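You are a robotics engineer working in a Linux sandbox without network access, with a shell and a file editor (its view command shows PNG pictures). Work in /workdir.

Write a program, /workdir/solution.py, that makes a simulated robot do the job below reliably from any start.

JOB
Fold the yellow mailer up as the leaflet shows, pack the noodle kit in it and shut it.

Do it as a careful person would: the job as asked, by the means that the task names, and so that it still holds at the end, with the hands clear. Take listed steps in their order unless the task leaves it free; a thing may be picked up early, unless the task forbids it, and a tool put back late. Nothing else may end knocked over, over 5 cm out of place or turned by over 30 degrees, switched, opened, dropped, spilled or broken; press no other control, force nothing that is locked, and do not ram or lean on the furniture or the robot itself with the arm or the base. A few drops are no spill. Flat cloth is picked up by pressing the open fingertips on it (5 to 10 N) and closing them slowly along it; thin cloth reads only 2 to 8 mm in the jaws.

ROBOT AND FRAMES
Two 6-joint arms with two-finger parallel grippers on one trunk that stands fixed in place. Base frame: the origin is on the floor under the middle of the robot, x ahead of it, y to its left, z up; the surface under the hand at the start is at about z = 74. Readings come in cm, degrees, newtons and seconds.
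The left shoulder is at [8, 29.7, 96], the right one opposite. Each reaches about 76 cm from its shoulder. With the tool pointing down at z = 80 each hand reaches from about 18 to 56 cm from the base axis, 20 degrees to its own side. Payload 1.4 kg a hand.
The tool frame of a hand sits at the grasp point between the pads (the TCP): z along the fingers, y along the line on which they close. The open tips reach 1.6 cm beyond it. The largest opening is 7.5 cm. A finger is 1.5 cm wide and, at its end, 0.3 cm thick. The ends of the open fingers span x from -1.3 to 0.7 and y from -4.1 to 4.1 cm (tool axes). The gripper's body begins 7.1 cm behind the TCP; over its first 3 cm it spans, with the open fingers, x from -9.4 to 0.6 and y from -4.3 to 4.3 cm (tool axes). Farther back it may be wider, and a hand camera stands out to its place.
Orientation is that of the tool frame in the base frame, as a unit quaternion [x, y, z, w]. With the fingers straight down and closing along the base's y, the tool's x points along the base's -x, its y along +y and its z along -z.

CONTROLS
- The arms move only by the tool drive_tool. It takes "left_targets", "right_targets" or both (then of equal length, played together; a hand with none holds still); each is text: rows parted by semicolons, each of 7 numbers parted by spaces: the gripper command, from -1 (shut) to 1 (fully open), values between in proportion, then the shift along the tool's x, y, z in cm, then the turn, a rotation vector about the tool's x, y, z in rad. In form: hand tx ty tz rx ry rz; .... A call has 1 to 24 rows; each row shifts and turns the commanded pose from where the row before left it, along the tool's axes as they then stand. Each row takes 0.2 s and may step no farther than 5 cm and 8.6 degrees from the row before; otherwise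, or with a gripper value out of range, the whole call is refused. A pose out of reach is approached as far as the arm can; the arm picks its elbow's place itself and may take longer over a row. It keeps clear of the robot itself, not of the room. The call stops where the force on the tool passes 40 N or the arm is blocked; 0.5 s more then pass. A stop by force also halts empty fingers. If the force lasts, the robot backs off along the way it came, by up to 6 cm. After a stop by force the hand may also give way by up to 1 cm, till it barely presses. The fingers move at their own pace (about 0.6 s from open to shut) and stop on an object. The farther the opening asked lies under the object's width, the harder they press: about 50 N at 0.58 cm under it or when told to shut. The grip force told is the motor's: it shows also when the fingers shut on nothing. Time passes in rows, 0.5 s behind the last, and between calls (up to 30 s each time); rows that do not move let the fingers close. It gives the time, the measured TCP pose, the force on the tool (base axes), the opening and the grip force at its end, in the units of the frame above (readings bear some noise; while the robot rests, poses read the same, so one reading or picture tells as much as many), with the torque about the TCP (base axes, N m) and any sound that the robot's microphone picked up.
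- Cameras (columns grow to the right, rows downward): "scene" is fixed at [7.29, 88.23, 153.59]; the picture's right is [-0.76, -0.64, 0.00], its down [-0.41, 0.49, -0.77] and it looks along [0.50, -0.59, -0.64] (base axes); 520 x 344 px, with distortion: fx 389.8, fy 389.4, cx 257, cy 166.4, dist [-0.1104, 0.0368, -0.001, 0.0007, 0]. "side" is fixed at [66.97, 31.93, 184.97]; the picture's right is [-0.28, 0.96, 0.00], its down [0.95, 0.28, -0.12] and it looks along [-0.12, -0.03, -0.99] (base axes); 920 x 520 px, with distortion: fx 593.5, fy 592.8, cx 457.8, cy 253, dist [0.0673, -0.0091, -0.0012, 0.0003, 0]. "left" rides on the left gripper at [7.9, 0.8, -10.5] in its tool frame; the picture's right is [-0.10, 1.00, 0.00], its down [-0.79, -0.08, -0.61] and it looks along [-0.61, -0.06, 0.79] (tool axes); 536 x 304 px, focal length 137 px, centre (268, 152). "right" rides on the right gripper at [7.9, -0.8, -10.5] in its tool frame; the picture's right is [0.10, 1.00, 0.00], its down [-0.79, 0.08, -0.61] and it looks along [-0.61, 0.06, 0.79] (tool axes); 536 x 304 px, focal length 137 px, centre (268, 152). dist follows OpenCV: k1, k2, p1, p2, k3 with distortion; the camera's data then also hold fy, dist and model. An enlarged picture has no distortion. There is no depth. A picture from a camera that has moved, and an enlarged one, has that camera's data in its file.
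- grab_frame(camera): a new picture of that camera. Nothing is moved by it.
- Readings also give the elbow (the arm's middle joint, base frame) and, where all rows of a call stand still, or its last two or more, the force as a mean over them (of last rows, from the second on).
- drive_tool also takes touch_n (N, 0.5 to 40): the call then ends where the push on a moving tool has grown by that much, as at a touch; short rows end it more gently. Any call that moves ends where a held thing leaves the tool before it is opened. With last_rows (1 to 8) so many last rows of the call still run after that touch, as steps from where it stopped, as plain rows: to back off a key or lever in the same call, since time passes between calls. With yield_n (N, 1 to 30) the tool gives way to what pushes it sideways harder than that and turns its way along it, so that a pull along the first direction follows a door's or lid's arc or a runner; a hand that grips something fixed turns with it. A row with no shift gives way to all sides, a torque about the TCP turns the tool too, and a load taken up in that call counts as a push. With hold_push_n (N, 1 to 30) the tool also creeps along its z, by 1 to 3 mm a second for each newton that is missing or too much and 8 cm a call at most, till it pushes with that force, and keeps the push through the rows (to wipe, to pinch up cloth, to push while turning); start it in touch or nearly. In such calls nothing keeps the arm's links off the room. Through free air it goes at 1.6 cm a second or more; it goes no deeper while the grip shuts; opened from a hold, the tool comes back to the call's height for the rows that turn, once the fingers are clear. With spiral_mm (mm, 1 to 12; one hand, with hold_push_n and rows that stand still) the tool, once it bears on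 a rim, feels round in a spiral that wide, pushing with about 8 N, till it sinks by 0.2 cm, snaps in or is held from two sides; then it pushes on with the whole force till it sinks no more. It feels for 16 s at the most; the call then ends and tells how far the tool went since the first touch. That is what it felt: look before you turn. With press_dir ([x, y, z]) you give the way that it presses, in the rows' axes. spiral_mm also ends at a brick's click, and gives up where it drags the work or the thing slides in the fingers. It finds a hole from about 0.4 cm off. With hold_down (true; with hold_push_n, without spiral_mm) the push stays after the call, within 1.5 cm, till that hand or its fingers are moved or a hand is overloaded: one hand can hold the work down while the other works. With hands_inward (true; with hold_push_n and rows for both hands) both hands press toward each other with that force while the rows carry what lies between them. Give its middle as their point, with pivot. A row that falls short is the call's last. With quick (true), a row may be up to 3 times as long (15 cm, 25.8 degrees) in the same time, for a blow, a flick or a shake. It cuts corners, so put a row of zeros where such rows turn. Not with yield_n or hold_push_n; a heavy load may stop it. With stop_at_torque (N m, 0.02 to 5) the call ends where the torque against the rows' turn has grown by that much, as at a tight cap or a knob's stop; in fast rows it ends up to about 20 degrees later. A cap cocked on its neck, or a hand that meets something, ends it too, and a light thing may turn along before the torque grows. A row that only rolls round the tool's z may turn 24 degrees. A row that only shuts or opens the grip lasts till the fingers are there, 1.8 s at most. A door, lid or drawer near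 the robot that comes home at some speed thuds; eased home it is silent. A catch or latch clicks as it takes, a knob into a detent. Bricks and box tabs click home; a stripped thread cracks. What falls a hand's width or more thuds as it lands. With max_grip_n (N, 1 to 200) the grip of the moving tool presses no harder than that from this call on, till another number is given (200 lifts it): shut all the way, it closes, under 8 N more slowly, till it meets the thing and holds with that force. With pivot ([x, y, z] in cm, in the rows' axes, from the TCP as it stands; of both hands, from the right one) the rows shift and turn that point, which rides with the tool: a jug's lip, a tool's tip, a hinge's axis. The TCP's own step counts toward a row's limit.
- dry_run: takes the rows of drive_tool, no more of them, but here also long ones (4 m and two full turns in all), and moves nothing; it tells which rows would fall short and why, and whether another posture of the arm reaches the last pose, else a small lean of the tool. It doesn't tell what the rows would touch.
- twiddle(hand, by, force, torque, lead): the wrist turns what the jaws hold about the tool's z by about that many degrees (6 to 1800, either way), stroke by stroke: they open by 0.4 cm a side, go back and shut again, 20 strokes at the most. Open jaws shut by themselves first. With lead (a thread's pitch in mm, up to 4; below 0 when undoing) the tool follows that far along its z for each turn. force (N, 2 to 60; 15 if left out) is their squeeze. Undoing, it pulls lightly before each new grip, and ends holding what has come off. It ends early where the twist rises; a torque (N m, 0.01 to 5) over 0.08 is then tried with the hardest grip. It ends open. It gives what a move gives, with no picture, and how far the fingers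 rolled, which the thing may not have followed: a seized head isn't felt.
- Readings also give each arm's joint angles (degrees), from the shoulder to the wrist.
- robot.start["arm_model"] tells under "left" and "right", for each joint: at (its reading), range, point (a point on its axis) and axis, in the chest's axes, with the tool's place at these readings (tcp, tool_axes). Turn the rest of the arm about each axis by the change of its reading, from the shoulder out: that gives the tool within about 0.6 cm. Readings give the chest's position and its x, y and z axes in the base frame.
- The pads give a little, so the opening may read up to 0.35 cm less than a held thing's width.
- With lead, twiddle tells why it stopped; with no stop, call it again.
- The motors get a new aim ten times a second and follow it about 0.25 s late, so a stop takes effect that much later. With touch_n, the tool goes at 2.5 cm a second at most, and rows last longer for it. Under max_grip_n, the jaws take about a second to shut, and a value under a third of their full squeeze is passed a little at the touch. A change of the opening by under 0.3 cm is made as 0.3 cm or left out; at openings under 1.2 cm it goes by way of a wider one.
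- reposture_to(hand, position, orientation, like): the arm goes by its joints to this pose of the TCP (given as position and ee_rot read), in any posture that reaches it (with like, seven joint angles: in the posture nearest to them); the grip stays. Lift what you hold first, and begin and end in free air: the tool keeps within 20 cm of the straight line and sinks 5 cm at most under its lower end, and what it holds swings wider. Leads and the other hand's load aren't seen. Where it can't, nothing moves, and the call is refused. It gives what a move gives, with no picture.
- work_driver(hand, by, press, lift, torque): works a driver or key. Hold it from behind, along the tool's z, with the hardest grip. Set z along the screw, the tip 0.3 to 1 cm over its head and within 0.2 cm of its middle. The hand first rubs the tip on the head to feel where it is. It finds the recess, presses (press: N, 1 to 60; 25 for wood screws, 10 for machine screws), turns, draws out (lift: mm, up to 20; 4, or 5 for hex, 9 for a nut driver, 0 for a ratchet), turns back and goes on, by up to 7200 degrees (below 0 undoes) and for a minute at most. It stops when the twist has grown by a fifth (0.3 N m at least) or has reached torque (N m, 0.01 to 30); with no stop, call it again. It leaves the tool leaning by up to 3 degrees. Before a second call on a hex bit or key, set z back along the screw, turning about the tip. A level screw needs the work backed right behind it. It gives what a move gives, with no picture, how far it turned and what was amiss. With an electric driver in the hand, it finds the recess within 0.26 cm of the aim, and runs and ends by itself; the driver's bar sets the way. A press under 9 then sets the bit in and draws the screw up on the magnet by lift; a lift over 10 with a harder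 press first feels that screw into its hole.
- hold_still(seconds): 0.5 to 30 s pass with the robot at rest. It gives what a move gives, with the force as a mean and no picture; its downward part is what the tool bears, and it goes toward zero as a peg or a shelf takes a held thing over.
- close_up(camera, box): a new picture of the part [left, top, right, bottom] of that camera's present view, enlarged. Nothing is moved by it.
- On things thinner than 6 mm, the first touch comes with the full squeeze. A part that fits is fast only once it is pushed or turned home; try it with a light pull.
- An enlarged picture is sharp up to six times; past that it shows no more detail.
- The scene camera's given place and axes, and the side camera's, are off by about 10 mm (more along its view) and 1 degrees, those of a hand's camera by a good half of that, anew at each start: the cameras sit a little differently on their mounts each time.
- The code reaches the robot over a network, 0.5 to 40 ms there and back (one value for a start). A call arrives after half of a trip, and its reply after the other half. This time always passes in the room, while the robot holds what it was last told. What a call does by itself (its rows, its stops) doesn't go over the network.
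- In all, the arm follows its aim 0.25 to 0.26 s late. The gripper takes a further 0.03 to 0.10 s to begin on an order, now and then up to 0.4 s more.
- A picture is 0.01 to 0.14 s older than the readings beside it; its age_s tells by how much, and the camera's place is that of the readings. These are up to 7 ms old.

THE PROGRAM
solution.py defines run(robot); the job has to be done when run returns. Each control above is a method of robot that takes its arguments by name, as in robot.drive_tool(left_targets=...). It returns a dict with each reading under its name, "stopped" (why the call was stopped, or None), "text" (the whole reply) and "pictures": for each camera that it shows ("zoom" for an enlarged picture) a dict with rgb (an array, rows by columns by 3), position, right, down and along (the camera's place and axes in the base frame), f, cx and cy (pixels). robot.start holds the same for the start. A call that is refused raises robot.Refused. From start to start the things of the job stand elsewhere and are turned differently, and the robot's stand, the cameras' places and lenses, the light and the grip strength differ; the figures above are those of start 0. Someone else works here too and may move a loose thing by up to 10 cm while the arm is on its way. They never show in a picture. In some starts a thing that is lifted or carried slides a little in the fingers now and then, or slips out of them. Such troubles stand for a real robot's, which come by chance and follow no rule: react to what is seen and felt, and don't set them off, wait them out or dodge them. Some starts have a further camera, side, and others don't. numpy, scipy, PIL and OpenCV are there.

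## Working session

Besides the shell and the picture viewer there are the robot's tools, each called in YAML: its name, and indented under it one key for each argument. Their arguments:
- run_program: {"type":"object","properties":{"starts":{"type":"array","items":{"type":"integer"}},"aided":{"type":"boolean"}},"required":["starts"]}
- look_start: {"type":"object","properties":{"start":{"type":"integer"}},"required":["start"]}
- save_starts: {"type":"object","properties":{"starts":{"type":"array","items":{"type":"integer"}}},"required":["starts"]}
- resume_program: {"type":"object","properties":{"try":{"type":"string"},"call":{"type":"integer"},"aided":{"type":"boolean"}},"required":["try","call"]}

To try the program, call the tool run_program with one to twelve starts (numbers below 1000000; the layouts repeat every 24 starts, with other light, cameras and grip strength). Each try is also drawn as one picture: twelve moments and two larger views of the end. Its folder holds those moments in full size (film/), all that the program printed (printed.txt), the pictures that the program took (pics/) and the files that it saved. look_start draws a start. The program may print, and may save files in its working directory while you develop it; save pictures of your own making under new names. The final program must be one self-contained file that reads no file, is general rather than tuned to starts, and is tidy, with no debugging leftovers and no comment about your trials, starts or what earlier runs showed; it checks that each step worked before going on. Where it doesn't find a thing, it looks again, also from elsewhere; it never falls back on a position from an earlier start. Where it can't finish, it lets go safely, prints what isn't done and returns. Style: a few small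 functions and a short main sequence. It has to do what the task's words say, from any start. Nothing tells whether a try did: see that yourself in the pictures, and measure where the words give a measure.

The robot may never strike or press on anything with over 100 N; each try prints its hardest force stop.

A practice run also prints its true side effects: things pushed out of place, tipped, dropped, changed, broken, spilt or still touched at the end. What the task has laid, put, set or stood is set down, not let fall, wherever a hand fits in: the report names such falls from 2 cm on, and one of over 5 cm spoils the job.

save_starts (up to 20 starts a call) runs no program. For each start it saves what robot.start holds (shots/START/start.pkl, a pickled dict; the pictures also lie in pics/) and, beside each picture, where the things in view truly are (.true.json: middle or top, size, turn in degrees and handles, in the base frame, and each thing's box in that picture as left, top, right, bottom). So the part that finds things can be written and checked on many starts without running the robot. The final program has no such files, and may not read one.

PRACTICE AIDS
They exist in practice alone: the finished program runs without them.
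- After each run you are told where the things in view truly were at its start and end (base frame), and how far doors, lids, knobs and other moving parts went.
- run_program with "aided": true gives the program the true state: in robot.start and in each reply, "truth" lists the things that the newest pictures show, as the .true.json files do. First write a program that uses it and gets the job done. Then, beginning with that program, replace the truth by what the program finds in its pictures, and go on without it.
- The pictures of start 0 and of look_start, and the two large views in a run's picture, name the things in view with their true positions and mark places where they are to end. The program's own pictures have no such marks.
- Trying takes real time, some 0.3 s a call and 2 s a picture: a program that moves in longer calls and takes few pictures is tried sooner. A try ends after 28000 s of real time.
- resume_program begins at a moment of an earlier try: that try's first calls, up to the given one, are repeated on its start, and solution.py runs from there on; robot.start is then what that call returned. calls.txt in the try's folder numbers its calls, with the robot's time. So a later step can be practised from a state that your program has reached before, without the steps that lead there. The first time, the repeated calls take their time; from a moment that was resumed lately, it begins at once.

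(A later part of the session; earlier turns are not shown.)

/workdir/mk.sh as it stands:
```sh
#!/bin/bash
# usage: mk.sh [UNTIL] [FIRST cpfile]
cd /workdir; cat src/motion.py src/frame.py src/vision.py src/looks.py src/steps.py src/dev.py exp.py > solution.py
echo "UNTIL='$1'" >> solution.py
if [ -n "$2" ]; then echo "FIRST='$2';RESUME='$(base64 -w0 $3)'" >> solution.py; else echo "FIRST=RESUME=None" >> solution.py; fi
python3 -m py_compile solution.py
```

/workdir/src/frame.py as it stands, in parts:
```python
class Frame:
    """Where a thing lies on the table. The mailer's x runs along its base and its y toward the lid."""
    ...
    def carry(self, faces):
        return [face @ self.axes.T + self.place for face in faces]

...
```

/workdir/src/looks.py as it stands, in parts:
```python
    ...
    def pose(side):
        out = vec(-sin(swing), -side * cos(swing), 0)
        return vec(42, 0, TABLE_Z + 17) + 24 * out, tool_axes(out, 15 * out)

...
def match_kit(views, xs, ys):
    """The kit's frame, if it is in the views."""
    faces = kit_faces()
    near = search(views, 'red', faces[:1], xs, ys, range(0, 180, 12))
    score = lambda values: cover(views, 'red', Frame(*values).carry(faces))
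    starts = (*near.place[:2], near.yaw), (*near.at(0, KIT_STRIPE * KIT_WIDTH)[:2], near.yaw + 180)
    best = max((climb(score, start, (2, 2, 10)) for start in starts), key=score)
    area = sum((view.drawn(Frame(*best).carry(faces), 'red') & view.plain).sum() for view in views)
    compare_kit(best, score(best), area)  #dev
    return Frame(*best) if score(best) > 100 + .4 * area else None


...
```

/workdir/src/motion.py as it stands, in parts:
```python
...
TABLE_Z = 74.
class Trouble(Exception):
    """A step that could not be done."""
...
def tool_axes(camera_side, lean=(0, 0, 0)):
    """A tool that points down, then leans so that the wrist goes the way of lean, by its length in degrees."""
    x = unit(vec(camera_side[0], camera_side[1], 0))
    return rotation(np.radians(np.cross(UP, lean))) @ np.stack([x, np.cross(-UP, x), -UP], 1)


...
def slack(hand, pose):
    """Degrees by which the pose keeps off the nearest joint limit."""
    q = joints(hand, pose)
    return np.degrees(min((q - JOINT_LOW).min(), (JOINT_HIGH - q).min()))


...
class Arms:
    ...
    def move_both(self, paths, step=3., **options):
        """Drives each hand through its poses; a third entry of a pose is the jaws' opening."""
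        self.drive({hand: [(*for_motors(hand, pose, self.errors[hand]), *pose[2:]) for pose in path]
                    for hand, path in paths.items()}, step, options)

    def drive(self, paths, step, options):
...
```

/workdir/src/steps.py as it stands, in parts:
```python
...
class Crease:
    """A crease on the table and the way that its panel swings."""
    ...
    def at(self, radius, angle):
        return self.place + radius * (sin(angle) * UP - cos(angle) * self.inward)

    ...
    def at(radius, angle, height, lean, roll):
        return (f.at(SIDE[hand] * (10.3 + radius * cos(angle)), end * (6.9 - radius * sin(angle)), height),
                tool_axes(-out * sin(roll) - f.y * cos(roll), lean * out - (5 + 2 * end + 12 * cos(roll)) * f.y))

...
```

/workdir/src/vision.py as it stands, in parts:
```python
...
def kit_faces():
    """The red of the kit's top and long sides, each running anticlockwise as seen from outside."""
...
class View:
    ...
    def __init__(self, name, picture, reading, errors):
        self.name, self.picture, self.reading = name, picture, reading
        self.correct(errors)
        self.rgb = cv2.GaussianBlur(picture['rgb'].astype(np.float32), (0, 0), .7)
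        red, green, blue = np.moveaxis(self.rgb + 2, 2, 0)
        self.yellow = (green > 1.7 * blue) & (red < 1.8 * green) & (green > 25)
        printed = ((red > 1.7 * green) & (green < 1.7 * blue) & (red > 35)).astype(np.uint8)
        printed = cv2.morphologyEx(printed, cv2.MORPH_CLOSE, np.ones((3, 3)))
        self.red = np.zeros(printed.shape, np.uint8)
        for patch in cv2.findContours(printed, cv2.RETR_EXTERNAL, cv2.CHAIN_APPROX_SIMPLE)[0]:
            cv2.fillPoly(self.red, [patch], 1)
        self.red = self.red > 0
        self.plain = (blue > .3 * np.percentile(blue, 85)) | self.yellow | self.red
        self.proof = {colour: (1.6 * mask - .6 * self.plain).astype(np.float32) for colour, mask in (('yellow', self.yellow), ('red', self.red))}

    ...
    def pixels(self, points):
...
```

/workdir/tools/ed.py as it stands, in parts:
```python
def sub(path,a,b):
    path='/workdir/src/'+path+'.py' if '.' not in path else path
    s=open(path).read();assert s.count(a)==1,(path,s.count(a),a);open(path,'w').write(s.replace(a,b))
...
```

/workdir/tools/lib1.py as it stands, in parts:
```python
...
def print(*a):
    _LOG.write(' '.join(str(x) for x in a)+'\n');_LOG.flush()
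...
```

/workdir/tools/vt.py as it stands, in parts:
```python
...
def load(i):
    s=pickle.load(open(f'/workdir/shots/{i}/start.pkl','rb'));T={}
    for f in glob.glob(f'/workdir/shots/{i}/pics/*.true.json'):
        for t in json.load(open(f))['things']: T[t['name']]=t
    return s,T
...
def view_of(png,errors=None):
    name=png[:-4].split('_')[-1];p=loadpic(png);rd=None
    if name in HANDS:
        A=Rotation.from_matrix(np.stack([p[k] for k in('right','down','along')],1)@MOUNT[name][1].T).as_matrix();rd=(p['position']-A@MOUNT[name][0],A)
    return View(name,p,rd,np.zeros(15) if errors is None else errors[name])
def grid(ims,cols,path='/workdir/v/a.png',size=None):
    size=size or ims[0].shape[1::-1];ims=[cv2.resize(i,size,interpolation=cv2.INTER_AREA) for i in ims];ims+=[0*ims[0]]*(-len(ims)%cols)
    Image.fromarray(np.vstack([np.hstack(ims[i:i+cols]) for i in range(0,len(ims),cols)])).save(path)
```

```bash
cd /workdir && cat src/steps.py
```

```text
# ---- Holding and moving ----

FLAT_HOME, HOME, KIT_REST = Frame(41, 1, 0), Frame(42, 0, -90), Frame(63, -25, 185)


@contextmanager
def holding_down(arms, hand, pose, force, height):
    """The shut fingertips press on a place meanwhile."""
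    arms.gap[hand] = 0
    arms.travel({hand: lifted(pose, 2)}, height)
    touch = arms.feel_down({hand: lifted(pose, 1)})[hand]
    note('touch', hand, round(touch[0][2] - pose[0][2], 2))  #dev
    arms.move(hand, [loaded(hand, touch, -force * UP)], step=1)
    yield
    arms.move(hand, [lifted(touch, .5), lifted(touch, 6)])


def pinch(arms, hand, pose, depth, height, gap):
    """Comes down over an upright panel and shuts the jaws on it."""
    arms.gap[hand] = gap
    arms.travel({hand: backed(pose, depth)}, height)
    arms.move(hand, [pose, (*pose, 0), pose, pose], max_grip_n=25)
    if not .04 < arms.width(hand) < .5:
        raise Trouble('the jaws did not get the card')


def release(arms, hand, pose):
    arms.move(hand, [pose, (*lifted(pose, .2), 3), lifted(pose, .2), lifted(pose, 8)], step=2)


@contextmanager
def holding_wall(mailer, hand, lean=0):
    """Pinches the front wall, slides the mailer to where both hands reach all of it, and bears down meanwhile."""
    def grip(f):
        out = SIDE[hand] * f.x
        return f.at(5 * SIDE[hand], -6.6 + 3 * sin(lean), 3), tool_axes(out, 18 * out + lean * f.y)

    arms, start = mailer.arms, mailer.frame
    pinch(arms, hand, grip(start), 6, OVER_LID if start.local(arms.aim(hand)[0])[1] > 0 else 12, 4)
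    legs = 2 + int(abs(wrap(start.yaw - HOME.yaw)) / 15)
    arms.move(hand, [lifted(grip(start.toward(HOME, share)), .15) for share in np.linspace(0, 1, legs)], step=1.5)
    arms.move(hand, [loaded(hand, grip(HOME), -12 * UP)], step=1)
    mailer.frame = HOME
    yield mailer.look(hands=[other(hand)])
    release(arms, hand, grip(HOME))


def drag_blank(arms, start, goal):
    """Draws the flat blank over the table by a fingertip of each hand."""
    middle, way = start.toward(goal, .5), [start.toward(goal, share) for share in np.linspace(0, 1, 7)]

    def path(hand, height):
        spot = middle.local(middle.place + (0, -10 * SIDE[hand], height))
        return leaning(hand, lambda lean: [(f.at(*spot), tool_axes(turn(UP, f.yaw - middle.yaw) @ toward_shoulder(hand, middle.at(*spot)),
                                                                   lean * toward_shoulder(hand, f.at(*spot)))) for f in way], 10)

    arms.gap.update(left=0, right=0)
    arms.travel({hand: lifted(path(hand, 0)[0], 2) for hand in HANDS}, 8)
    touch = arms.feel_down({hand: lifted(path(hand, 0)[0], 1) for hand in HANDS})
    note('touch', *[round(touch[h][0][2] - TABLE_Z, 2) for h in HANDS])  #dev
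    paths = {hand: path(hand, touch[hand][0][2] - TABLE_Z) for hand in HANDS}
    arms.move_both({hand: [loaded(hand, pose, -7 * UP) for pose in paths[hand]] for hand in HANDS}, step=1.5)
    for _ in range(3):
        short = {hand: (paths[hand][-1][0] - arms.pose(hand)[0]) * (1, 1, 0) for hand in HANDS}
        arms.move_both({hand: [(arms.aim(hand)[0] + short[hand], arms.aim(hand)[1])] for hand in HANDS}, step=1)
    angles(arms, 'dragged', hands=HANDS)  #dev
    arms.move_both({hand: [arms.pose(hand), lifted(arms.pose(hand), 5)] for hand in HANDS}, step=1.5)


def place_blank(mailer):
    """Brings the blank before the robot with its lid to the left, on a track that keeps the lid clear of all else."""
    def track(yaw):
        return Frame(*FLAT_HOME.place[:2] + (np.interp(yaw, (30, 60), (0, 8)), .5 * max(0, -100 - yaw)), yaw)

    for _ in range(12):
        f = mailer.look()
        yaw = wrap(f.yaw)
        off = np.linalg.norm(track(yaw).place - f.place)
        if off < 2 and abs(yaw) < 7:
            return
        goal = track(yaw if off > 8 else yaw - np.clip(yaw, -45, 45))
        note('drag to', goal.place[:2], round(goal.yaw))  #dev
        drag_blank(mailer.arms, f, f.toward(goal, min(1, 20 / max(1, off))))
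    raise Trouble('the blank would not slide into place')


# ---- Folding the tray ----

class Crease:
    """A crease on the table and the way that its panel swings."""

    def __init__(self, place, inward):
        self.place, self.inward = place, inward
        self.along = np.cross(UP, inward)
        self.along *= -np.sign(self.along[0])

    def at(self, radius, angle):
        return self.place + radius * (sin(angle) * UP - cos(angle) * self.inward)

    def angle(self, point):
        return np.degrees(np.arctan2((point - self.place)[2], (self.place - point) @ self.inward))

    def beyond(self, radius, angle, bend):
        """A place on the panel that follows the wall, which is bent against the wall."""
        return self.at(min(radius, WALL), angle) + self.at(max(0, radius - WALL), angle + bend) - self.place

    def axes(self, lean, tilt=15):
        """A tool whose jaws close across the crease and that leans outward and a little toward the robot."""
        return tool_axes(self.along, -lean * self.inward) @ turn((0, 1, 0), -tilt)


WALL = 6.2
PRIES = [(0, 3, -3, 3.2), (0, 8, 0, 3.6), (0, -3, -7, 3.2), (15, 10, -2, 3.6), (0, 3, 2, 4.2)]


def pry(arms, hand, crease, width):
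    """Raises a flat panel by 2 cm: the fingertips push against its edge and carry it up. Gives the tool's orientation."""
    along, inward = crease.along, crease.inward
    for twist, tilt, lean, push in PRIES:
        axes = tool_axes(along * cos(twist) + inward * sin(twist), tilt * along - lean * inward)
        outside = crease.at(width + 1.8, 0), axes
        arms.gap[hand] = 0
        arms.travel({hand: lifted(outside, 2)}, 4)
        table = arms.feel_down({hand: lifted(outside, 1)})[hand][0][2] - TABLE_Z
        arc = lambda heights: [(crease.at(width, np.degrees(np.arcsin(h / width))) + push * inward + table * UP, axes) for h in heights]
        arms.move(hand, [lifted(outside, table - .6)] + arc([-.6]), step=.7)
        arms.move(hand, arc(np.r_[np.arange(-.4, 1.1, .18), 1.4, 2]))
        angles(arms, 'pried table %.2f edge %.2f' % (table, (arms.pose(hand)[0] - crease.at(np.sqrt(width ** 2 - 4), 0)) @ inward), hands=[hand])  #dev
        if arms.lag(hand) @ inward > 1:
            return axes
    raise Trouble('a flat panel would not come up')


def get_under(arms, hand, crease):
    """Takes a flat wall up to about 60 degrees by its edge, lets it spring back and puts the fingertips under it."""
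    for _ in range(3):
        axes = turn(np.cross(crease.inward, UP), 10) @ pry(arms, hand, crease, WALL)
        arms.move(hand, [(crease.at(WALL, 21) + 3 * crease.inward, axes)]
                  + [(crease.at(WALL, angle) + 2.7 * crease.inward, axes) for angle in range(26, 59, 8)], step=.5)
        angles(arms, 'raised', hands=[hand])  #dev
        if arms.lag(hand) @ crease.inward > .7:
            arms.move(hand, [(crease.at(WALL, 58) - 1.5 * crease.inward, axes), (crease.at(WALL + 4, 35), axes),
                             (crease.at(WALL + 3, 6), crease.axes(63)), (crease.at(4.8, 12), crease.axes(63))], step=2)
            angles(arms, 'under', hands=[hand])  #dev
            return
    raise Trouble('a panel kept slipping off the fingertips')


def sweep(arms, hand, crease, stations):
    """Pushes a panel up from below by stations of (radius, angle, bend of the next crease, push inward, lean)."""
    arms.move(hand, [(crease.beyond(radius, angle, bend) + push * crease.inward, crease.axes(lean))
                     for radius, angle, bend, push, lean in stations], step=1.5)
    angles(arms, 'swept', hands=[hand])  #dev


def overfold(arms, hand, crease):
    """Presses a wall far in and keeps it there till the crease has set."""
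    for angle in range(136, 167, 3):
        arms.move(hand, [(crease.at(4.3, angle), crease.axes(25))])
        if crease.angle(arms.pose(hand)[0]) > 145:
            break
    arms.wait(25)
    angles(arms, 'over %d tip %d' % (angle, crease.angle(arms.pose(hand)[0])), hands=[hand])  #dev
    arms.move(hand, [(crease.at(4.3, angle), crease.axes(min(55, 170 - angle))) for angle in range(130, 69, -20)]
              + [(crease.at(14, 35), crease.axes(45))], step=1.5)


def fold_back_wall(mailer):
    arms, f = mailer.arms, mailer.frame
    crease = Crease(f.at(0, 6.6), -f.y)
    with holding_down(arms, 'right', (f.at(3, -3.2), tool_axes(-f.x, -40 * f.y)), 16, 10):
        pry(arms, 'left', crease, 24.7)
        sweep(arms, 'left', crease, [(24.7, 5, 10, 2.3, 10), (24.7, 7, 18, 2, 35), (24.7, 8, 28, 1.8, 62), (22, 9, 30, 0, 68),
                                     (18, 12, 30, 0, 70), (12, 21, 28, 0, 72), (5.3, 42, 0, 0, 72), (4.3, 68, 0, 0, 70),
                                     (4.3, 90, 0, 0, 65), (4.3, 120, 0, 0, 50)])
        overfold(arms, 'left', crease)


def fold_front_wall(mailer):
    arms, f = mailer.arms, mailer.frame
    crease = Crease(f.at(4.5, -6.6), f.y)
    with holding_down(arms, 'left', (f.at(-2.5, 1), tool_axes(-f.x, -25 * f.x)), 14, OVER_LID):
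        get_under(arms, 'right', crease)
        sweep(arms, 'right', crease, [(4.3, 42, 0, 0, 62), (4.3, 85, 0, 0, 55), (4.3, 115, 0, 0, 35)])
        overfold(arms, 'right', crease)


# An ear is swept by rows of (radius, angle, height, lean, roll); a back ear is pushed low, lest its wall tip forward.
EAR_SWEEP = {'front': [(11, -22, 3.6, 44, 76), (7.5, -35, 2.4, 44, 76), (5, -42, 2.4, 44, 76), (4.2, -20, 2.4, 44, 76),
                       (4.2, 10, 2.4, 44, 76), (4.2, 40, 2.4, 44, 76), (4.2, 70, 2.4, 44, 76)],
             'back': [(10, -24, 3.6, 58, 0), (7.5, -38, 1.6, 58, 0), (5.6, -45, 1.5, 58, 0), (5, -20, 1.5, 58, 0),
                      (4.8, 10, 1.6, 58, 0), (4.5, 40, 2.3, 55, 0), (4.3, 60, 2.6, 48, 20), (4.2, 80, 2.6, 44, 55)]}
EAR_OVERFOLD = [(4.2, 100, 2.4, 44, 74), (4.2, 120, 2.3, 40, 74), (4.2, 150, 1.9, 36, 74)]
EAR_RETREAT = [(4.2, 120, 2.1, 40, 74), (4.5, 100, 2.4, 44, 74), (5, 70, 2.4, 44, 74), (7, 40, 2.4, 44, 74), (11, 30, 4, 44, 74)]


def fold_ear(arms, hand, f, wall):
    out, end = SIDE[hand] * f.x, 1 if wall == 'back' else -1

    def at(radius, angle, height, lean, roll):
        return (f.at(SIDE[hand] * (10.3 + radius * cos(angle)), end * (6.9 - radius * sin(angle)), height),
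                tool_axes(-out * sin(roll) - f.y * cos(roll), lean * out - (5 + 2 * end + 12 * cos(roll)) * f.y))

    arms.gap[hand] = 0
    arms.travel({hand: at(*EAR_SWEEP[wall][0])}, 9)
    arms.move(hand, [at(*row) for row in EAR_SWEEP[wall] + EAR_OVERFOLD], step=1.5)
    arms.wait(10)
    angles(arms, 'ear', hands=[hand])  #dev
    arms.move(hand, [at(*row) for row in EAR_RETREAT], step=2)


def fold_ears(mailer, hand):
    with holding_wall(mailer, other(hand), -3) as f:
        for wall in ('front', 'back'):
            fold_ear(mailer.arms, hand, f, wall)


def stand_lid(arms, hand, f):
    """Pushes the lid forward by its wing, so that the back wall stands upright on its ears."""
    axes = Crease(f.place, -SIDE[hand] * f.x).axes(65, 25)
    at = lambda x, y: (f.at(SIDE[hand] * x, y, 12), axes)
    arms.travel({hand: at(20, 11)}, 13)
    arms.move(hand, [at(17, 14.5), at(12, 14.5), at(12, 4), at(12, 8), at(20, 6)], step=2)
    angles(arms, 'stood', hands=[hand])  #dev


# The jaws straddle a side by rows of (lower fingertip inside the outer crease, its height, opening, lean). The upper
# fingertip slides outward along the inner wall as it goes, which bends the wall's top before the inner crease.
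FORK = [(-2.5, 4.75, 2.4, 60), (-.5, 5.05, 2.4, 60), (.3, 4.85, 2.4, 60), (.5, 3.55, 2.6, 56), (.5, 2.35, 2.9, 50),
        (.3, 1.55, 3.4, 39), (-.2, 1.3, 3.4, 20), (-.5, 1.1, 3, 5), (-.8, 1.15, 2.8, -7), (-.8, 1.55, 2.8, -7)]


def roll_over(arms, hand, root):
    """Raises a side from under its inner wall and rolls that over. Ends with the jaws shut on both walls."""
    def fork(inside, height, gap, lean):
        lower = root.place + inside * root.inward + height * UP
        return lower + gap / 2 * (sin(lean) * UP + cos(lean) * root.inward), root.axes(lean), gap

    sweep(arms, hand, root, [(10.3, 5, 28, 0, 64), (9.1, 20, 29, 0, 64), (7.7, 45, 30, 0, 62)])
    for row in FORK:
        arms.move(hand, [fork(*row)], step=1, max_grip_n=30)
        if VERBOSE: angles(arms, str(row), hands=[hand], cam=hand)  #dev
    for lean in range(-7, 9, 3):
        arms.move(hand, [fork(-.35, 1.7, 0, lean)] * 3, step=1)
        angles(arms, 'shut %d' % lean, hands=[hand], cam=hand)  #dev
        if arms.width(hand) < .9:
            return
    raise Trouble('an inner wall would not roll over')


def seat_tabs(arms, hand):
    """Eases the grip on both walls of a side and strokes the inner one down till its tabs click home."""
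    pose, before = arms.pose(hand), arms.clicks
    for grip in (30, 12, 7):
        arms.move(hand, [pose] * 5, max_grip_n=grip)
    for depth in np.arange(.3, 1.7, .3):
        arms.move(hand, [lifted(pose, -depth)])
        angles(arms, 'down %.1f' % depth, hands=[hand], cam=hand)  #dev
        if arms.clicks > before:
            break
    release(arms, hand, arms.pose(hand))


def fold_side(mailer, hand):
    arms = mailer.arms
    with holding_wall(mailer, other(hand)) as f:
        if mailer.folds['back'] < 84:
            stand_lid(arms, hand, f)
        get_under(arms, hand, Crease(f.at(17 * SIDE[hand], -2), -SIDE[hand] * f.x))
        roll_over(arms, hand, Crease(f.at(10.6 * SIDE[hand], -2), -SIDE[hand] * f.x))
        seat_tabs(arms, hand)


# ---- The kit ----

def kit_grip(kit, tilt):
    """The jaws close across the kit; the tool leans toward the kit's own x."""
    return kit.at(0, 0, 1.3), tool_axes(kit.x, tilt * kit.x)


def plan_kit_grip(kit, goal):
    """The kit, named from its better end, and the tool's tilt with which the right hand takes it to a goal; or None."""
    ends = sorted((Frame(*kit.place[:2], kit.yaw + half) for half in (0, 180)), key=lambda end: -end.x @ goal.x)
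    for end, tilt in product(ends, (20, 30, 40)):
        way = [kit_grip(end.toward(goal, share), tilt) for share in np.linspace(0, 1, 5)]
        if min(slack('right', pose) for pose in way + [lifted(way[0], 7), lifted(way[-1], 7)]) > 6:
            return end, tilt
    return None


def draw_kit(arms, kit):
    """Draws a kit that is out of the jaws' reach nearer, by a fingertip on its nearer end."""
    spot = min((kit.at(x, 0, KIT_HEIGHT) for x in (-5.5, 5.5)), key=lambda p: np.linalg.norm(p - SHOULDER['right']))
    toward = toward_shoulder('right', spot)
    pose = leaning('right', lambda lean: [(spot + height * UP, tool_axes(toward, lean * toward)) for height in (0, 5)], 20)[0]
    arms.gap['right'] = 0
    arms.travel({'right': lifted(pose, 2)}, 10)
    tip, axes = arms.feel_down({'right': lifted(pose, 1)})['right']
    arms.move('right', [loaded('right', (tip + way * toward, axes), -5 * UP) for way in range(0, 13, 2)], step=1)
    angles(arms, 'drawn', hands=['right'])  #dev
    arms.move('right', [lifted(arms.pose('right'), 8)])


def grip_kit(arms, spot, goal):
    """Finds the kit and takes it in the right hand. Gives its frame and the tool's tilt."""
    for _ in range(5):
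        kit = find_kit(arms, spot)
        spot, plan = kit.place, plan_kit_grip(kit, goal)
        if plan is None:
            draw_kit(arms, kit)
            spot = spot + 10 * toward_shoulder('right', spot)
            continue
        grip = kit_grip(*plan)
        arms.gap['right'] = WIDEST
        arms.travel({'right': lifted(grip, 6)}, 10)
        arms.move('right', [grip, grip, (*grip, 0), grip, grip], step=2, max_grip_n=12)
        angles(arms, 'kit gripped', hands=['right'])  #dev
        if abs(arms.width('right') - KIT_WIDTH) < .6:
            return plan
        arms.move('right', [(*grip, WIDEST), grip, lifted(grip, 8)])
    raise Trouble('the noodle kit could not be gripped')


def set_kit_aside(arms):
    kit, tilt = grip_kit(arms, None, KIT_REST)
    rest = kit_grip(KIT_REST, tilt)
    arms.move('right', [lifted(kit_grip(kit.toward(KIT_REST, share), tilt), .9) for share in np.linspace(0, 1, 5)]
              + [rest, rest, (*rest, WIDEST), rest, lifted(rest, 7)], step=2)


def pack_kit(mailer):
    arms, f = mailer.arms, mailer.frame
    beside = Frame(*f.at(23, -1)[:2], f.yaw)
    kit, tilt = grip_kit(arms, KIT_REST.place, beside)
    tip, axes = kit_grip(Frame(*f.at(0, -.5)[:2], f.yaw), tilt)
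    goal = tip + .3 * UP, turn(f.x, 8) @ axes
    arms.move('right', [lifted(kit_grip(kit.toward(beside, share), tilt), .9) for share in np.linspace(0, 1, 5)]
              + [lifted(kit_grip(beside, tilt), 8), lifted(goal, 8), lifted(goal, 1.2)], step=2)
    angles(arms, 'kit over', hands=['right']);true_kit(arms)  #dev
    arms.move('right', [lifted(goal, -.1), (*goal, WIDEST), goal, lifted(goal, 11)], step=1.5)
    angles(arms, 'kit in', hands=['right']);true_kit(arms)  #dev


# ---- The lid ----

def crease_wings(mailer):
    """Both hands pinch a wing and twist it forward."""
    def grip(hand, wing):
        out = SIDE[hand] * f.x
        pose = f.at(13.3 * SIDE[hand], 6.4, 13.9), tool_axes(out, 48 * out)
        return swung(pose, f.at(9.76 * SIDE[hand], 6.6), -SIDE[hand] * UP, wing)

    arms, f = mailer.arms, mailer.frame
    arms.gap.update(left=6, right=6)
    arms.travel({hand: lifted(backed(grip(hand, 0), 3), 3) for hand in HANDS}, 19)
    arms.move_both({hand: [grip(hand, 0), (*grip(hand, 0), 0), grip(hand, 0)] for hand in HANDS}, max_grip_n=25)
    angles(arms, 'wings pinched', hands=HANDS)  #dev
    arms.move_both({hand: [lifted(grip(hand, wing), -.3) for wing in range(10, 101, 10)] for hand in HANDS})
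    arms.wait(3)
    angles(arms, 'wings in', hands=HANDS)  #dev
    arms.move_both({hand: [grip(hand, 85), grip(hand, 70), grip(hand, 55), (*grip(hand, 55), 4), backed(grip(hand, 55), 6)] for hand in HANDS})


def press_wing(mailer, hand):
    """Folds a wing nearly flat against the lid, so that it springs back to about a right angle."""
    def jaws(x, behind, gap):
        return f.at(x * SIDE[hand], 6.6 + behind - gap / 2, 13.4), tool_axes(SIDE[hand] * f.x, 52 * SIDE[hand] * f.x), gap

    arms = mailer.arms
    with holding_wall(mailer, other(hand)) as f:
        arms.gap[hand] = 5
        arms.travel({hand: jaws(17.5, 1.5, 5)}, 16)
        arms.move(hand, [jaws(*row) for row in [(13.5, 1.5, 5), (11.5, 1.2, 5), (10, .8, 4.7), (8.5, .5, 4), (6.5, .3, 3.2), (6.5, .1, 2)]], step=1)
        arms.wait(8)
        angles(arms, 'pressed', hands=[hand], cam=hand)  #dev
        arms.move(hand, [jaws(6.5, .8, 4), jaws(16.5, .8, 4)], step=2)


def crease_tuck(mailer):
    def grip(tuck, lid, sink=0.):
        pose = swung((f.at(1, 6.6, 20.9), tool_axes(f.x, 28 * f.x)), f.at(0, 6.6, 19.25), f.x, tuck)
        return swung(lifted(pose, -sink), f.at(0, 6.6, 6.3), f.x, lid)

    arms, f = mailer.arms, mailer.frame
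    pinch(arms, 'right', grip(12, 0), 5.5, OVER_LID, 6)
    angles(arms, 'tuck pinched', hands=['right'])  #dev
    arms.move('right', [grip(tuck, -tuck / 4.4, 1.2) for tuck in range(20, 111, 10)])
    arms.wait(10)
    angles(arms, 'tuck over', hands=['right'])  #dev
    arms.move('right', [grip(80, -5, .7), grip(60, 15, .7), grip(60, 5), (*grip(60, 5), 4), backed(grip(60, 5), 6)])


# The jaws straddle the lid's front crease by rows of (rear fingertip's y and height, lean toward the robot, opening).
SHUTTING = [(8.5, 22.7, 0, 6), (7.8, 20.2, 0, 5.5), (6, 17.9, 0, 5.1), (4, 16.2, 0, 4.1), (3.3, 14.5, 0, 3.5), (1.4, 13.5, 12, 3.5),
            (-.3, 11.9, 26, 3.5), (-1.4, 10.3, 36, 3.5), (-2, 8.8, 42, 3.5), (-2.1, 8.6, 15, 4.5), (-2.3, 8.3, 0, 7.5), (-3, 7, 0, 7.5),
            (-3.5, 6.1, 0, 7.5)]


def shut_lid(mailer):
    def fork(y, z, lean, gap):
        return f.at(1, y, z) - gap / 2 * (cos(lean) * f.y + sin(lean) * UP), turn(f.x, lean) @ tool_axes(f.x, 25 * f.x), gap

    arms, f = mailer.arms, mailer.frame
    arms.gap['right'] = WIDEST
    arms.travel({'right': fork(*SHUTTING[0])}, OVER_LID)
    for row in SHUTTING:
        arms.move('right', [fork(*row)], step=1, max_grip_n=15)
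        angles(arms, str(row), hands=['right'], cam='scene')  #dev
    arms.wait(5)
    arms.move('right', [lifted(arms.aim('right'), 8)], step=1.5)


# ---- The job ----

def let_go(arms):
    """Opens the jaws on whatever they hold and draws back the hands that are down."""
    for hand in HANDS:
        pose = arms.pose(hand)
        if np.linalg.norm(pose[0][:2] - HOME.place[:2]) < 22 or pose[0][2] < TABLE_Z + 10:
            with suppress(Trouble):
                arms.move(hand, [(*pose, min(WIDEST, arms.width(hand) + 2)), pose, lifted(backed(pose, 6), 3)], step=2)


def attempt(arms, what, step, done=lambda: True, tries=4):
    """Does a step until it is seen to have worked."""
    for _ in range(tries):
        try:
            step()
        except Trouble as trouble:
            note('  trouble in', what, trouble)  #dev
            let_go(arms)
            continue
        if done():
            return
    raise Trouble(what)
```

```bash
cd /workdir && cat src/dev.py exp_chain.py exp.py; cat tools/logs.sh tools/ed.py tools/vt.py tools/mont.py; ls src/old tools
```

```text
np.set_printoptions(precision=2,suppress=True,linewidth=200)
import pickle
_LOG=open('log.txt','w')
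def note(*a):
    _LOG.write(' '.join(('%.2f'%x if isinstance(x,float) else str(x)) for x in a)+'\n');_LOG.flush()
VERBOSE=False;TRUTH={};NCALL=[0];QUIET=False
NAMES={'front wall':'front','back wall':'back','tuck flap':'tuck','lid wing':'wing','outer wall':'side','wall top':'rim','inner wall':'liner'}
def myname(n):
    n=n.replace('yellow mailer ','')
    for a,b in NAMES.items(): n=n.replace(a,b)
    return n
def ab(n): return ''.join(w[0].upper() for w in n.split()[:-1])+n.split()[-1][:2]
_call=Arms.call
def _dcall(self,control,**k):
    r=_call(self,control,**k);NCALL[0]+=1
    for t in r.get('truth',[]) or []: TRUTH[myname(t['name'])]=dict(t,at=NCALL[0])
    extra=[l for l in r['text'].split('\n') if not l.startswith(('stops so','stopped in','time','left_','right_','chest','left joints','right joints'))]
    if control in('grab_frame','close_up') and 'heard' in r['text']: note('  !heard in picture',r['text'])
    if control not in('grab_frame','close_up') and (extra or r['stopped']): note('  !#%d'%NCALL[0],r['stopped'] or '',*extra)
    return r
Arms.call=_dcall
def true_frame():
    m=TRUTH['yellow mailer'];return Frame(m['centre'][0],m['centre'][1],m['yaw'])
LAST={};SIDECAM=[True]
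def angles(arms,tag='',cam='side',hands=(),full=False):
    if QUIET or 'truth' not in arms.robot.start: return note(f'#{NCALL[0]} {tag}',*['%s w%.2f'%(h[0],arms.width(h)) for h in hands])
    if cam=='side' and SIDECAM[0]:
        try: r=arms.call('grab_frame',camera=cam)
        except Trouble: SIDECAM[0]=False
    if cam!='side' or not SIDECAM[0]: r=arms.call('grab_frame',camera='scene' if cam=='side' else cam)
    m=TRUTH['yellow mailer']
    now={ab(myname(t['name'])):t['now'] for t in r['truth'] if 'now' in t}
    M=(*m['centre'][:2],m['yaw'],m['tilt']);txt=''
    if 'M' not in LAST or np.abs(np.subtract(M,LAST['M'])).max()>.25 or full: txt='M(%.1f %.1f %d %d) '%M;LAST['M']=M
    for k in sorted(now):
        if abs(now[k]-LAST.get(k,0))>1.5 or (full and abs(now[k])>1.5): txt+=f'{k}={now[k]:.0f} ';LAST[k]=now[k]
    note(f'#{NCALL[0]} {tag}:',txt,*[state(arms,h) for h in hands])
    return true_frame()
def state(arms,h):
    f=true_frame();p=arms.pose(h)[0];s=lambda v,n=1:'('+' '.join('%.*f'%(n,x) for x in v)+')'
    return '| %s%s lag%s F%s'%(h[0],s(f.local(p)),s(arms.lag(h)@f.axes),s(f.axes.T@arms.force(h),0))+(' w%.2f'%arms.width(h) if arms.width(h)>.01 else '')
def compare(arms,v,folds,share):
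    est=dict(zip(folds,v[3:]))
    if 'yellow mailer' not in TRUTH: return note(f'#{NCALL[0]} LOOK %.2f (%.1f %.1f %.0f)'%(share,*v[:3]),*['%s=%.0f'%(ab(n),a) for n,a in est.items()])
    f=true_frame();m=TRUTH['yellow mailer'];old=lambda t:'?' if t['at']<NCALL[0]-3 else ''
    note(f'#{NCALL[0]} LOOK %.2f (%.1f %.1f %.0f) err(%.1f %.1f %.1f)%s'%(share,*v[:3],*(v[:2]-f.place[:2]),wrap(v[2]-f.yaw),old(m)),
         *['%s=%.0f/%.0f%s'%(ab(n),est.get(n,0),t['now'],old(t)) for n,t in sorted(TRUTH.items()) if 'now' in t and (abs(est.get(n,0)-t['now'])>4 or abs(t['now']-LAST.get('L'+n,0))>3)])
    for n,t in TRUTH.items():
        if 'now' in t: LAST['L'+n]=t['now']
def compare_kit(v,score,area):
    k=TRUTH.get('noodle kit')
    note(f'#{NCALL[0]} KIT',v,'score %d/%d'%(score,area),*(['err',v[:2]-k['centre'][:2],round(wrap(v[2]-k['yaw'])),k['centre'][2],k.get('tilt')] if k else []))
_move=Arms.move_both
def _dmove(self,paths,*a,**k):
    for h,p in paths.items():
        s=[slack(h,x) if x[0][2]<TABLE_Z+25 else 99 for x in p];i=int(np.argmin(s))
        if s[i]<1: note('  !slack #%d'%NCALL[0],h,'%d/%d'%(i,len(p)),round(s[i]),np.degrees(joints(h,p[i])).round(),p[i][0].round())
    return _move(self,paths,*a,**k)
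Arms.move_both=_dmove
def sync(arms):
    for h in HANDS: arms.command_afresh(h)
def peek(arms,cam,point,half=24):
    p=arms.call('grab_frame',camera=cam)['pictures'][cam];d=point-vec(*p['position'])
    u=p['cx']+p['f']*(d@p['right'])/(d@p['along']);v=p['cy']+p['f']*(d@p['down'])/(d@p['along'])
    return arms.call('close_up',camera=cam,box=[int(u-half*1.5),int(v-half),int(u+half*1.5),int(v+half)])
def true_kit(arms,cam='right'):
    if 'truth' not in arms.robot.start: return
    _=arms.call('grab_frame',camera=cam);m=TRUTH['noodle kit'];k=Frame(m['centre'][0],m['centre'][1],m['yaw'])
    note('kit',m['centre'],m['yaw'],m.get('tilt'),'seen' if m['at']==NCALL[0] else 'STALE','local',true_frame().local(k.place),wrap(2*(k.yaw-true_frame().yaw))/2);return k
def checkpoint(mailer,tag):
    """Saves what a resumed run needs."""
    a=mailer.arms;note(f'== {tag} @{NCALL[0]} t={a.reply["time"]:.0f}')
    pickle.dump((a.errors,a.command,a.gap,(*mailer.frame.place[:2],mailer.frame.yaw),mailer.folds),open(f'cp{NCALL[0]}.pkl','wb'))
def restore(robot,b64):
    import base64
    errors,command,gap,f,folds=pickle.loads(base64.b64decode(b64))
    arms=Arms(robot);arms.errors,arms.command,arms.gap=errors,command,gap;m=Mailer(arms,Frame(*f));m.folds=folds;return m
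def run(robot):
    try: main(robot)
    except Trouble as e: note('TROUBLE',e)
    except Exception:
        import traceback;note(traceback.format_exc())
def stages(m):
    arms=m.arms
    yield 'aside',lambda:set_kit_aside(arms),None
    yield 'place',lambda:place_blank(m),None
    yield 'back',lambda:fold_back_wall(m),{'back':85,'lid':5,'tuck':0}
    yield 'front',lambda:fold_front_wall(m),{'front':85}
    for h in ('right','left'): yield h+' ears',lambda:fold_ears(m,h),{h+' front ear':90,h+' back ear':90,'back':80}
    for h in ('left','right'): yield h+' side',lambda:fold_side(m,h),{h+' side':90,h+' rim':87,h+' liner':93,'back':90}
    yield 'pack',lambda:pack_kit(m),{}
    yield 'wings',lambda:crease_wings(m),{'left wing':55,'right wing':55}
    for h in ('right','left'): yield h+' wing',lambda:press_wing(m,h),{h+' wing':90}
    yield 'tuck',lambda:crease_tuck(m),{'tuck':65}
    yield 'shut',lambda:shut_lid(m),{'lid':90,'tuck':90}
def main(robot):
    if RESUME: m=restore(robot,RESUME)
    else:
        arms=Arms(robot);m=Mailer(arms,calibrate(arms));checkpoint(m,'calibrated')
    go=FIRST is None
    for name,step,expect in stages(m):
        go=go or name==FIRST
        if not go: continue
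        step()
        if expect is not None: m.look(expect)
        checkpoint(m,name)
        if name==UNTIL: break
def trial(arms,hand,crease,width,table,twist,tilt,lean,push,gap,top,dz=.18,depth=.6):
    along,inward=crease.along,crease.inward
    axes=tool_axes(along*cos(twist)+inward*sin(twist),tilt*along-lean*inward)
    off=gap/2*(sin(lean)*UP+cos(lean)*inward)+table*UP
    P=lambda r,z:(crease.at(r,0)+z*UP+off,axes,gap)
    arms.move(hand,[P(width+1.8,2.5),P(width+1.8,.5)],step=2)
    arms.move(hand,[P(width+1.8,-depth),P(width-push,-depth)],step=.7)
    if arms.lag(hand)@inward<push*.45: r='.'
    else:
        arms.move(hand,[P(np.sqrt(width**2-h*h)-push,h) for h in np.r_[np.arange(-depth+.2,top,dz),top]])
        r='#' if arms.lag(hand)@inward>push*.4 else 'o'
    z=arms.aim(hand)[0][2]-TABLE_Z
    arms.move(hand,[P(width+1.8,max(.6,z-off[2]+.1))],step=1.5)
    return r
def main(robot):
    m=restore(robot,RESUME);arms=m.arms
    for hand in HANDS:
        f=m.look()
        if hand=='left': crease,width,top,hold=Crease(f.at(0,6.6),-f.y),24.7,2,(f.at(0,-3.2),tool_axes(-f.x,-40*f.y))
        else: crease,width,top,hold=Crease(f.at(4.5,-6.6),f.y),6.2,1,(f.at(1,3),tool_axes(-f.x,-45*f.x))
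        with holding_down(arms,other(hand),hold,16,10):
            o=crease.at(width+1.8,0),tool_axes(crease.along);arms.gap[hand]=0
            arms.travel({hand:lifted(o,2)},4);table=arms.feel_down({hand:lifted(o,1)})[hand][0][2]-TABLE_Z
            note('RES',hand,table,state(arms,other(hand)))
            T=lambda **k:trial(arms,hand,crease,width,table,**{**dict(twist=0,tilt=0,lean=-4,push=3.2,gap=0,top=top),**k})
            for tw,ti in ((0,0),(12,5),(25,10),(-12,-5),(-25,-10),(45,7),(-45,-7)):
                note('RES',tw,ti,'lean -4,2,8:',''.join(T(twist=tw,tilt=ti,lean=l) for l in(-4,2,8)),'pad 5,12:',''.join(T(twist=tw,tilt=ti,lean=l,gap=4) for l in(7,14)) if abs(tw)<20 else '',state(arms,other(hand)))
            angles(arms,'RES end')
            if hand=='right':
                arms.move(hand,[(crease.at(3,0)+2*UP,tool_axes(crease.along,4*crease.inward),0)]);peek(arms,'side',f.at(0,-4,8),80);peek(arms,'scene',f.at(0,-4,8),50)
#!/bin/bash
# usage: logs.sh run [grep pattern]
cd /workdir; for D in runs/$1_*; do echo "### $D"; grep -E "${2:-.}" $D/log.txt | cut -c1-${W:-200}; grep -v '^$' $D/printed.txt | tail -3; done
def sub(path,a,b):
    path='/workdir/src/'+path+'.py' if '.' not in path else path
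    s=open(path).read();assert s.count(a)==1,(path,s.count(a),a);open(path,'w').write(s.replace(a,b))
def between(path,a,b,new):
    path='/workdir/src/'+path+'.py' if '.' not in path else path
    s=open(path).read();i=s.index(a);j=s.index(b,i) if b else len(s);open(path,'w').write(s[:i]+new+s[j:])
import pickle,json,glob,time,sys
exec(''.join(open('/workdir/src/%s.py'%n).read() for n in ('motion','frame','vision')))
from PIL import Image
np.set_printoptions(precision=2,suppress=True,linewidth=200)
def load(i):
    s=pickle.load(open(f'/workdir/shots/{i}/start.pkl','rb'));T={}
    for f in glob.glob(f'/workdir/shots/{i}/pics/*.true.json'):
        for t in json.load(open(f))['things']: T[t['name']]=t
    return s,T
def loadpic(png):
    p=json.load(open(png[:-4]+'.json'));p={k:(np.array(v) if isinstance(v,list) else v) for k,v in p.items()};p['rgb']=np.array(Image.open(png).convert('RGB'));return p
def overlay(view,faces,colour='yellow',s=2):
    im=cv2.resize(view.picture['rgb'],None,fx=s,fy=s,interpolation=cv2.INTER_CUBIC)
    for f in faces: cv2.polylines(im,[np.round(16*((view.pixels(f)+.5)*s-.5)).astype('i4')],True,(0,0,255),1,cv2.LINE_AA,4)
    fo,n,sp,_=view.outline(faces,colour,3)
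    for p in sp: cv2.circle(im,tuple(int(v) for v in np.round(16*((p+.5)*s-.5))),20,(0,255,0),-1,cv2.LINE_AA,4)
    return im
_d=pickle.load(open('/workdir/runs/090_start10/data.pkl','rb'))[0];MOUNT={}
for h,pose,_,p in _d:
    if _ is not None: MOUNT[h]=((p['position']-pose[0])@pose[1],pose[1].T@np.stack([p[k] for k in('right','down','along')],1))
def view_of(png,errors=None):
    name=png[:-4].split('_')[-1];p=loadpic(png);rd=None
    if name in HANDS:
        A=Rotation.from_matrix(np.stack([p[k] for k in('right','down','along')],1)@MOUNT[name][1].T).as_matrix();rd=(p['position']-A@MOUNT[name][0],A)
    return View(name,p,rd,np.zeros(15) if errors is None else errors[name])
def grid(ims,cols,path='/workdir/v/a.png',size=None):
    size=size or ims[0].shape[1::-1];ims=[cv2.resize(i,size,interpolation=cv2.INTER_AREA) for i in ims];ims+=[0*ims[0]]*(-len(ims)%cols)
    Image.fromarray(np.vstack([np.hstack(ims[i:i+cols]) for i in range(0,len(ims),cols)])).save(path)
import sys
from PIL import Image, ImageDraw
def mont(files,out,cols,scale=1.0,label=True):
    ims=[Image.open(f).convert('RGB') for f in files]
    w=int(max(i.width for i in ims)*scale);h=int(max(i.height for i in ims)*scale)
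    rows=(len(ims)+cols-1)//cols
    M=Image.new('RGB',(w*cols,h*rows))
    for k,i in enumerate(ims):
        i=i.resize((int(i.width*scale),int(i.height*scale)),Image.LANCZOS)
        if label: ImageDraw.Draw(i).text((3,3),'/'.join(files[k].split('/')[-3:]),fill=(0,255,0))
        M.paste(i,((k%cols)*w,(k//cols)*h))
    M.save(out)
if __name__=='__main__':
    mont(sys.argv[4:],sys.argv[1],int(sys.argv[2]),float(sys.argv[3]))
src/old:
dev.py
frame.py
motion.py
steps.py
steps_089.py
vision.py

tools:
calfit.py
crop.py
ed.py
exp_side.py
geo.py
kin.py
last.sh
lay.py
lib0.py
lib1.py
logs.sh
mont.py
rect.py
top.py
vt.py
```

```bash
cd /workdir && W=160 tools/logs.sh 094 'KIT|TROUBLE|==' | head -50; ls runs/094_start4/pics | tail -32 | grep png | tr '\n' ' '
```

```text
### runs/094_start1
== calibrated @58 t=116
#69 KIT [ 54.07 -11.61 317.18] score 2561/4869 err [0.07 0.19] 1 75.90 0
#77 KIT [ 50.87 -14.1  317.9 ] score 3744/6135 err [ 0.17 -0.  ] 1 75.90 0
== place @153 t=282
TROUBLE a hand met something: stopped in row 9 (left hand): the arm was blocked (hand on something outside); the commanded pose is now the measured one
### runs/094_start14
== calibrated @58 t=115
#69 KIT [ 44.42 -13.09 307.36] score 2783/4916 err [0.12 0.31] -1 75.90 0
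== place @243 t=398
### runs/094_start16
== calibrated @58 t=117
#69 KIT [ 43.68 -33.98 136.66] score 3190/4434 err [-0.02 -0.28] 1 75.90 0
== place @160 t=285
### runs/094_start4
== calibrated @57 t=112
#68 KIT [ 34.55 -26.98  44.35] score 1075/5039 err [0.25 0.02] -2 75.90 0
#78 KIT [ 34.55 -26.98  46.3 ] score 1080/5073 err [0.25 0.02] 0 75.90 0
#88 KIT [ 34.7  -27.12  44.9 ] score 932/4822 err [ 0.4  -0.12] -1 75.90 0
#98 KIT [ 34.57 -26.94  46.67] score 1066/5060 err [0.27 0.06] 1 75.90 0
#108 KIT [ 34.57 -26.99  47.2 ] score 935/4774 err [0.27 0.01] 1 75.90 0
#118 KIT [ 34.67 -27.05  45.78] score 1103/5088 err [ 0.37 -0.05] 0 75.90 0
#128 KIT [ 34.53 -26.87  45.93] score 971/4818 err [0.23 0.13] 0 75.90 0
#138 KIT [ 34.69 -27.02  46.27] score 1106/5035 err [ 0.39 -0.02] 0 75.90 0
#148 KIT [ 34.6  -26.98  45.96] score 941/4770 err [0.3  0.02] 0 75.90 0
#158 KIT [ 34.59 -27.    46.06] score 1129/5082 err [0.29 0.  ] 0 75.90 0
#168 KIT [ 34.66 -27.11  44.21] score 949/4815 err [ 0.36 -0.11] -2 75.90 0
#178 KIT [ 34.57 -26.89  46.37] score 1090/5068 err [0.27 0.11] 0 75.90 0
#188 KIT [ 34.65 -27.01  47.1 ] score 967/4800 err [ 0.35 -0.01] 1 75.90 0
#198 KIT [ 34.63 -27.    45.65] score 1107/5074 err [ 0.33 -0.  ] 0 75.90 0
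#208 KIT [ 34.68 -27.09  46.18] score 981/4846 err [ 0.38 -0.09] 0 75.90 0
#218 KIT [ 34.59 -26.96  45.37] score 1154/5075 err [0.29 0.04] -1 75.90 0
TROUBLE aside
222_right.png 224_right.png 226_right.png 228_right.png 229_scene.png 230_left.png 232_right.png 234_right.png 236_right.png 238_right.png 239_scene.png 240_left.png 242_right.png 244_right.png 246_right.png 248_right.png 
```

```bash
cd /workdir && cat > t.py <<'E'
exec(open('tools/vt.py').read())
import pickle
errors=pickle.load(open(glob.glob('runs/094_start4/cp*.pkl')[0],'rb'))[0]
ims=[]
for n in ('242','244','246','248'):
    v=view_of(f'runs/094_start4/pics/{n}_right.png',errors)
    im=v.picture['rgb'].copy();
    for f in Frame(34.6,-27,45).carry(kit_faces()): cv2.polylines(im,[np.round(v.pixels(f)).astype('i4')],True,(0,255,0),1)
    ims.append(im);ims.append(np.dstack([v.red*255,v.yellow*255,v.plain*120]).astype('u1'))
grid(ims,2)
E
python3 t.py
```

```text
(no output)
```

View /workdir/v/a.png

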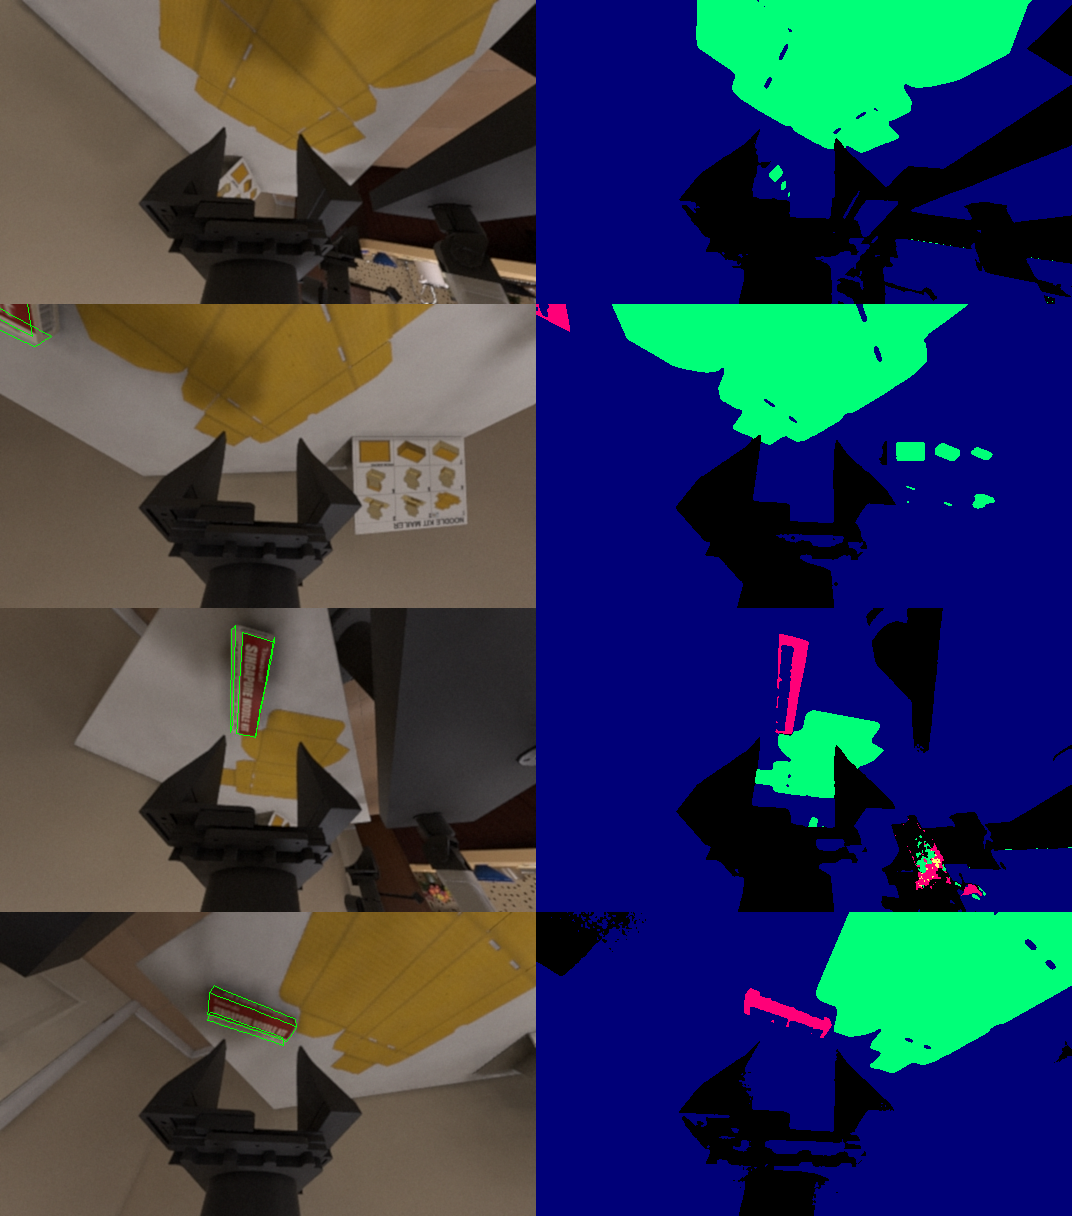

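```bash
cd /workdir && cat > t.py <<'E'
exec(open('tools/ed.py').read())
sub('vision',"""            cv2.fillPoly(self.red, [patch], 1)""","""            cv2.fillConvexPoly(self.red, cv2.convexHull(patch), 1)""")
sub('vision',"(red > 1.7 * green) & (green < 1.7 * blue)","(red > 1.6 * green) & (green < 1.7 * blue)")
sub('looks',"100 + .4 * area","100 + .3 * area")
sub('motion','''        """Drives each hand through its poses; a third entry of a pose is the jaws' opening."""
''','''        """Drives each hand through its poses; a third entry of a pose is the jaws' opening."""
        if any(pose[0][2] < TABLE_Z + 2 and slack(hand, pose) < -4 for hand, path in paths.items() for pose in path):
            raise Trouble('a place on the table is out of reach')
''')
sub('steps',"PRIES = [(0, 3, -3, 3.2), (0, 8, 0, 3.6), (0, -3, -7, 3.2), (15, 10, -2, 3.6), (0, 3, 2, 4.2)]",
 "PRIES = [(0, 1, -2, 3.2), (0, 2, 2, 3.4), (12, 5, -3, 3.4), (0, 2, -6, 3.2), (25, 10, 0, 3.8)]")
sub('steps',"abs(yaw) < 7:","abs(yaw) < 8:")
sub('steps',"yaw - np.clip(yaw, -45, 45))","yaw - np.clip(yaw + 3 * np.sign(yaw), -45, 45))")
sub('steps',"(f.at(3, -3.2), tool_axes(-f.x, -40 * f.y))","(f.at(0, -3.2), tool_axes(-f.x, -40 * f.y))")
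sub('steps',"(f.at(-2.5, 1), tool_axes(-f.x, -25 * f.x)), 14","(f.at(1.5, 2.3), tool_axes(-f.x, -45 * f.x)), 14")
sub('steps',"Crease(f.at(4.5, -6.6), f.y)","Crease(f.at(3.5, -6.6), f.y)")
E
python3 t.py; cat > t.py <<'E'
exec(open('tools/vt.py').read())
def compare_kit(b,s,a): print(b,int(s),a,round(s/a,2))
exec(open('src/looks.py').read())
for run,ns,spot in (('094_start4',('246','248'),(34.3,-27)),('094_start4',('236','238'),(34.3,-27))):
    errors=pickle.load(open(glob.glob(f'runs/{run}/cp*.pkl')[0],'rb'))[0]
    match_kit([view_of(f'runs/{run}/pics/{n}_right.png',errors) for n in ns],*(m+np.arange(-15,16,1.5) for m in spot))
E
python3 t.py; cp exp_chain.py exp.py; ./mk.sh shut back runs/092_start5/cp144.pkl
```

```text
[ 34.52 -26.99  46.26] 4346 5129 0.85
[ 34.47 -27.    45.35] 4054 4887 0.83
```

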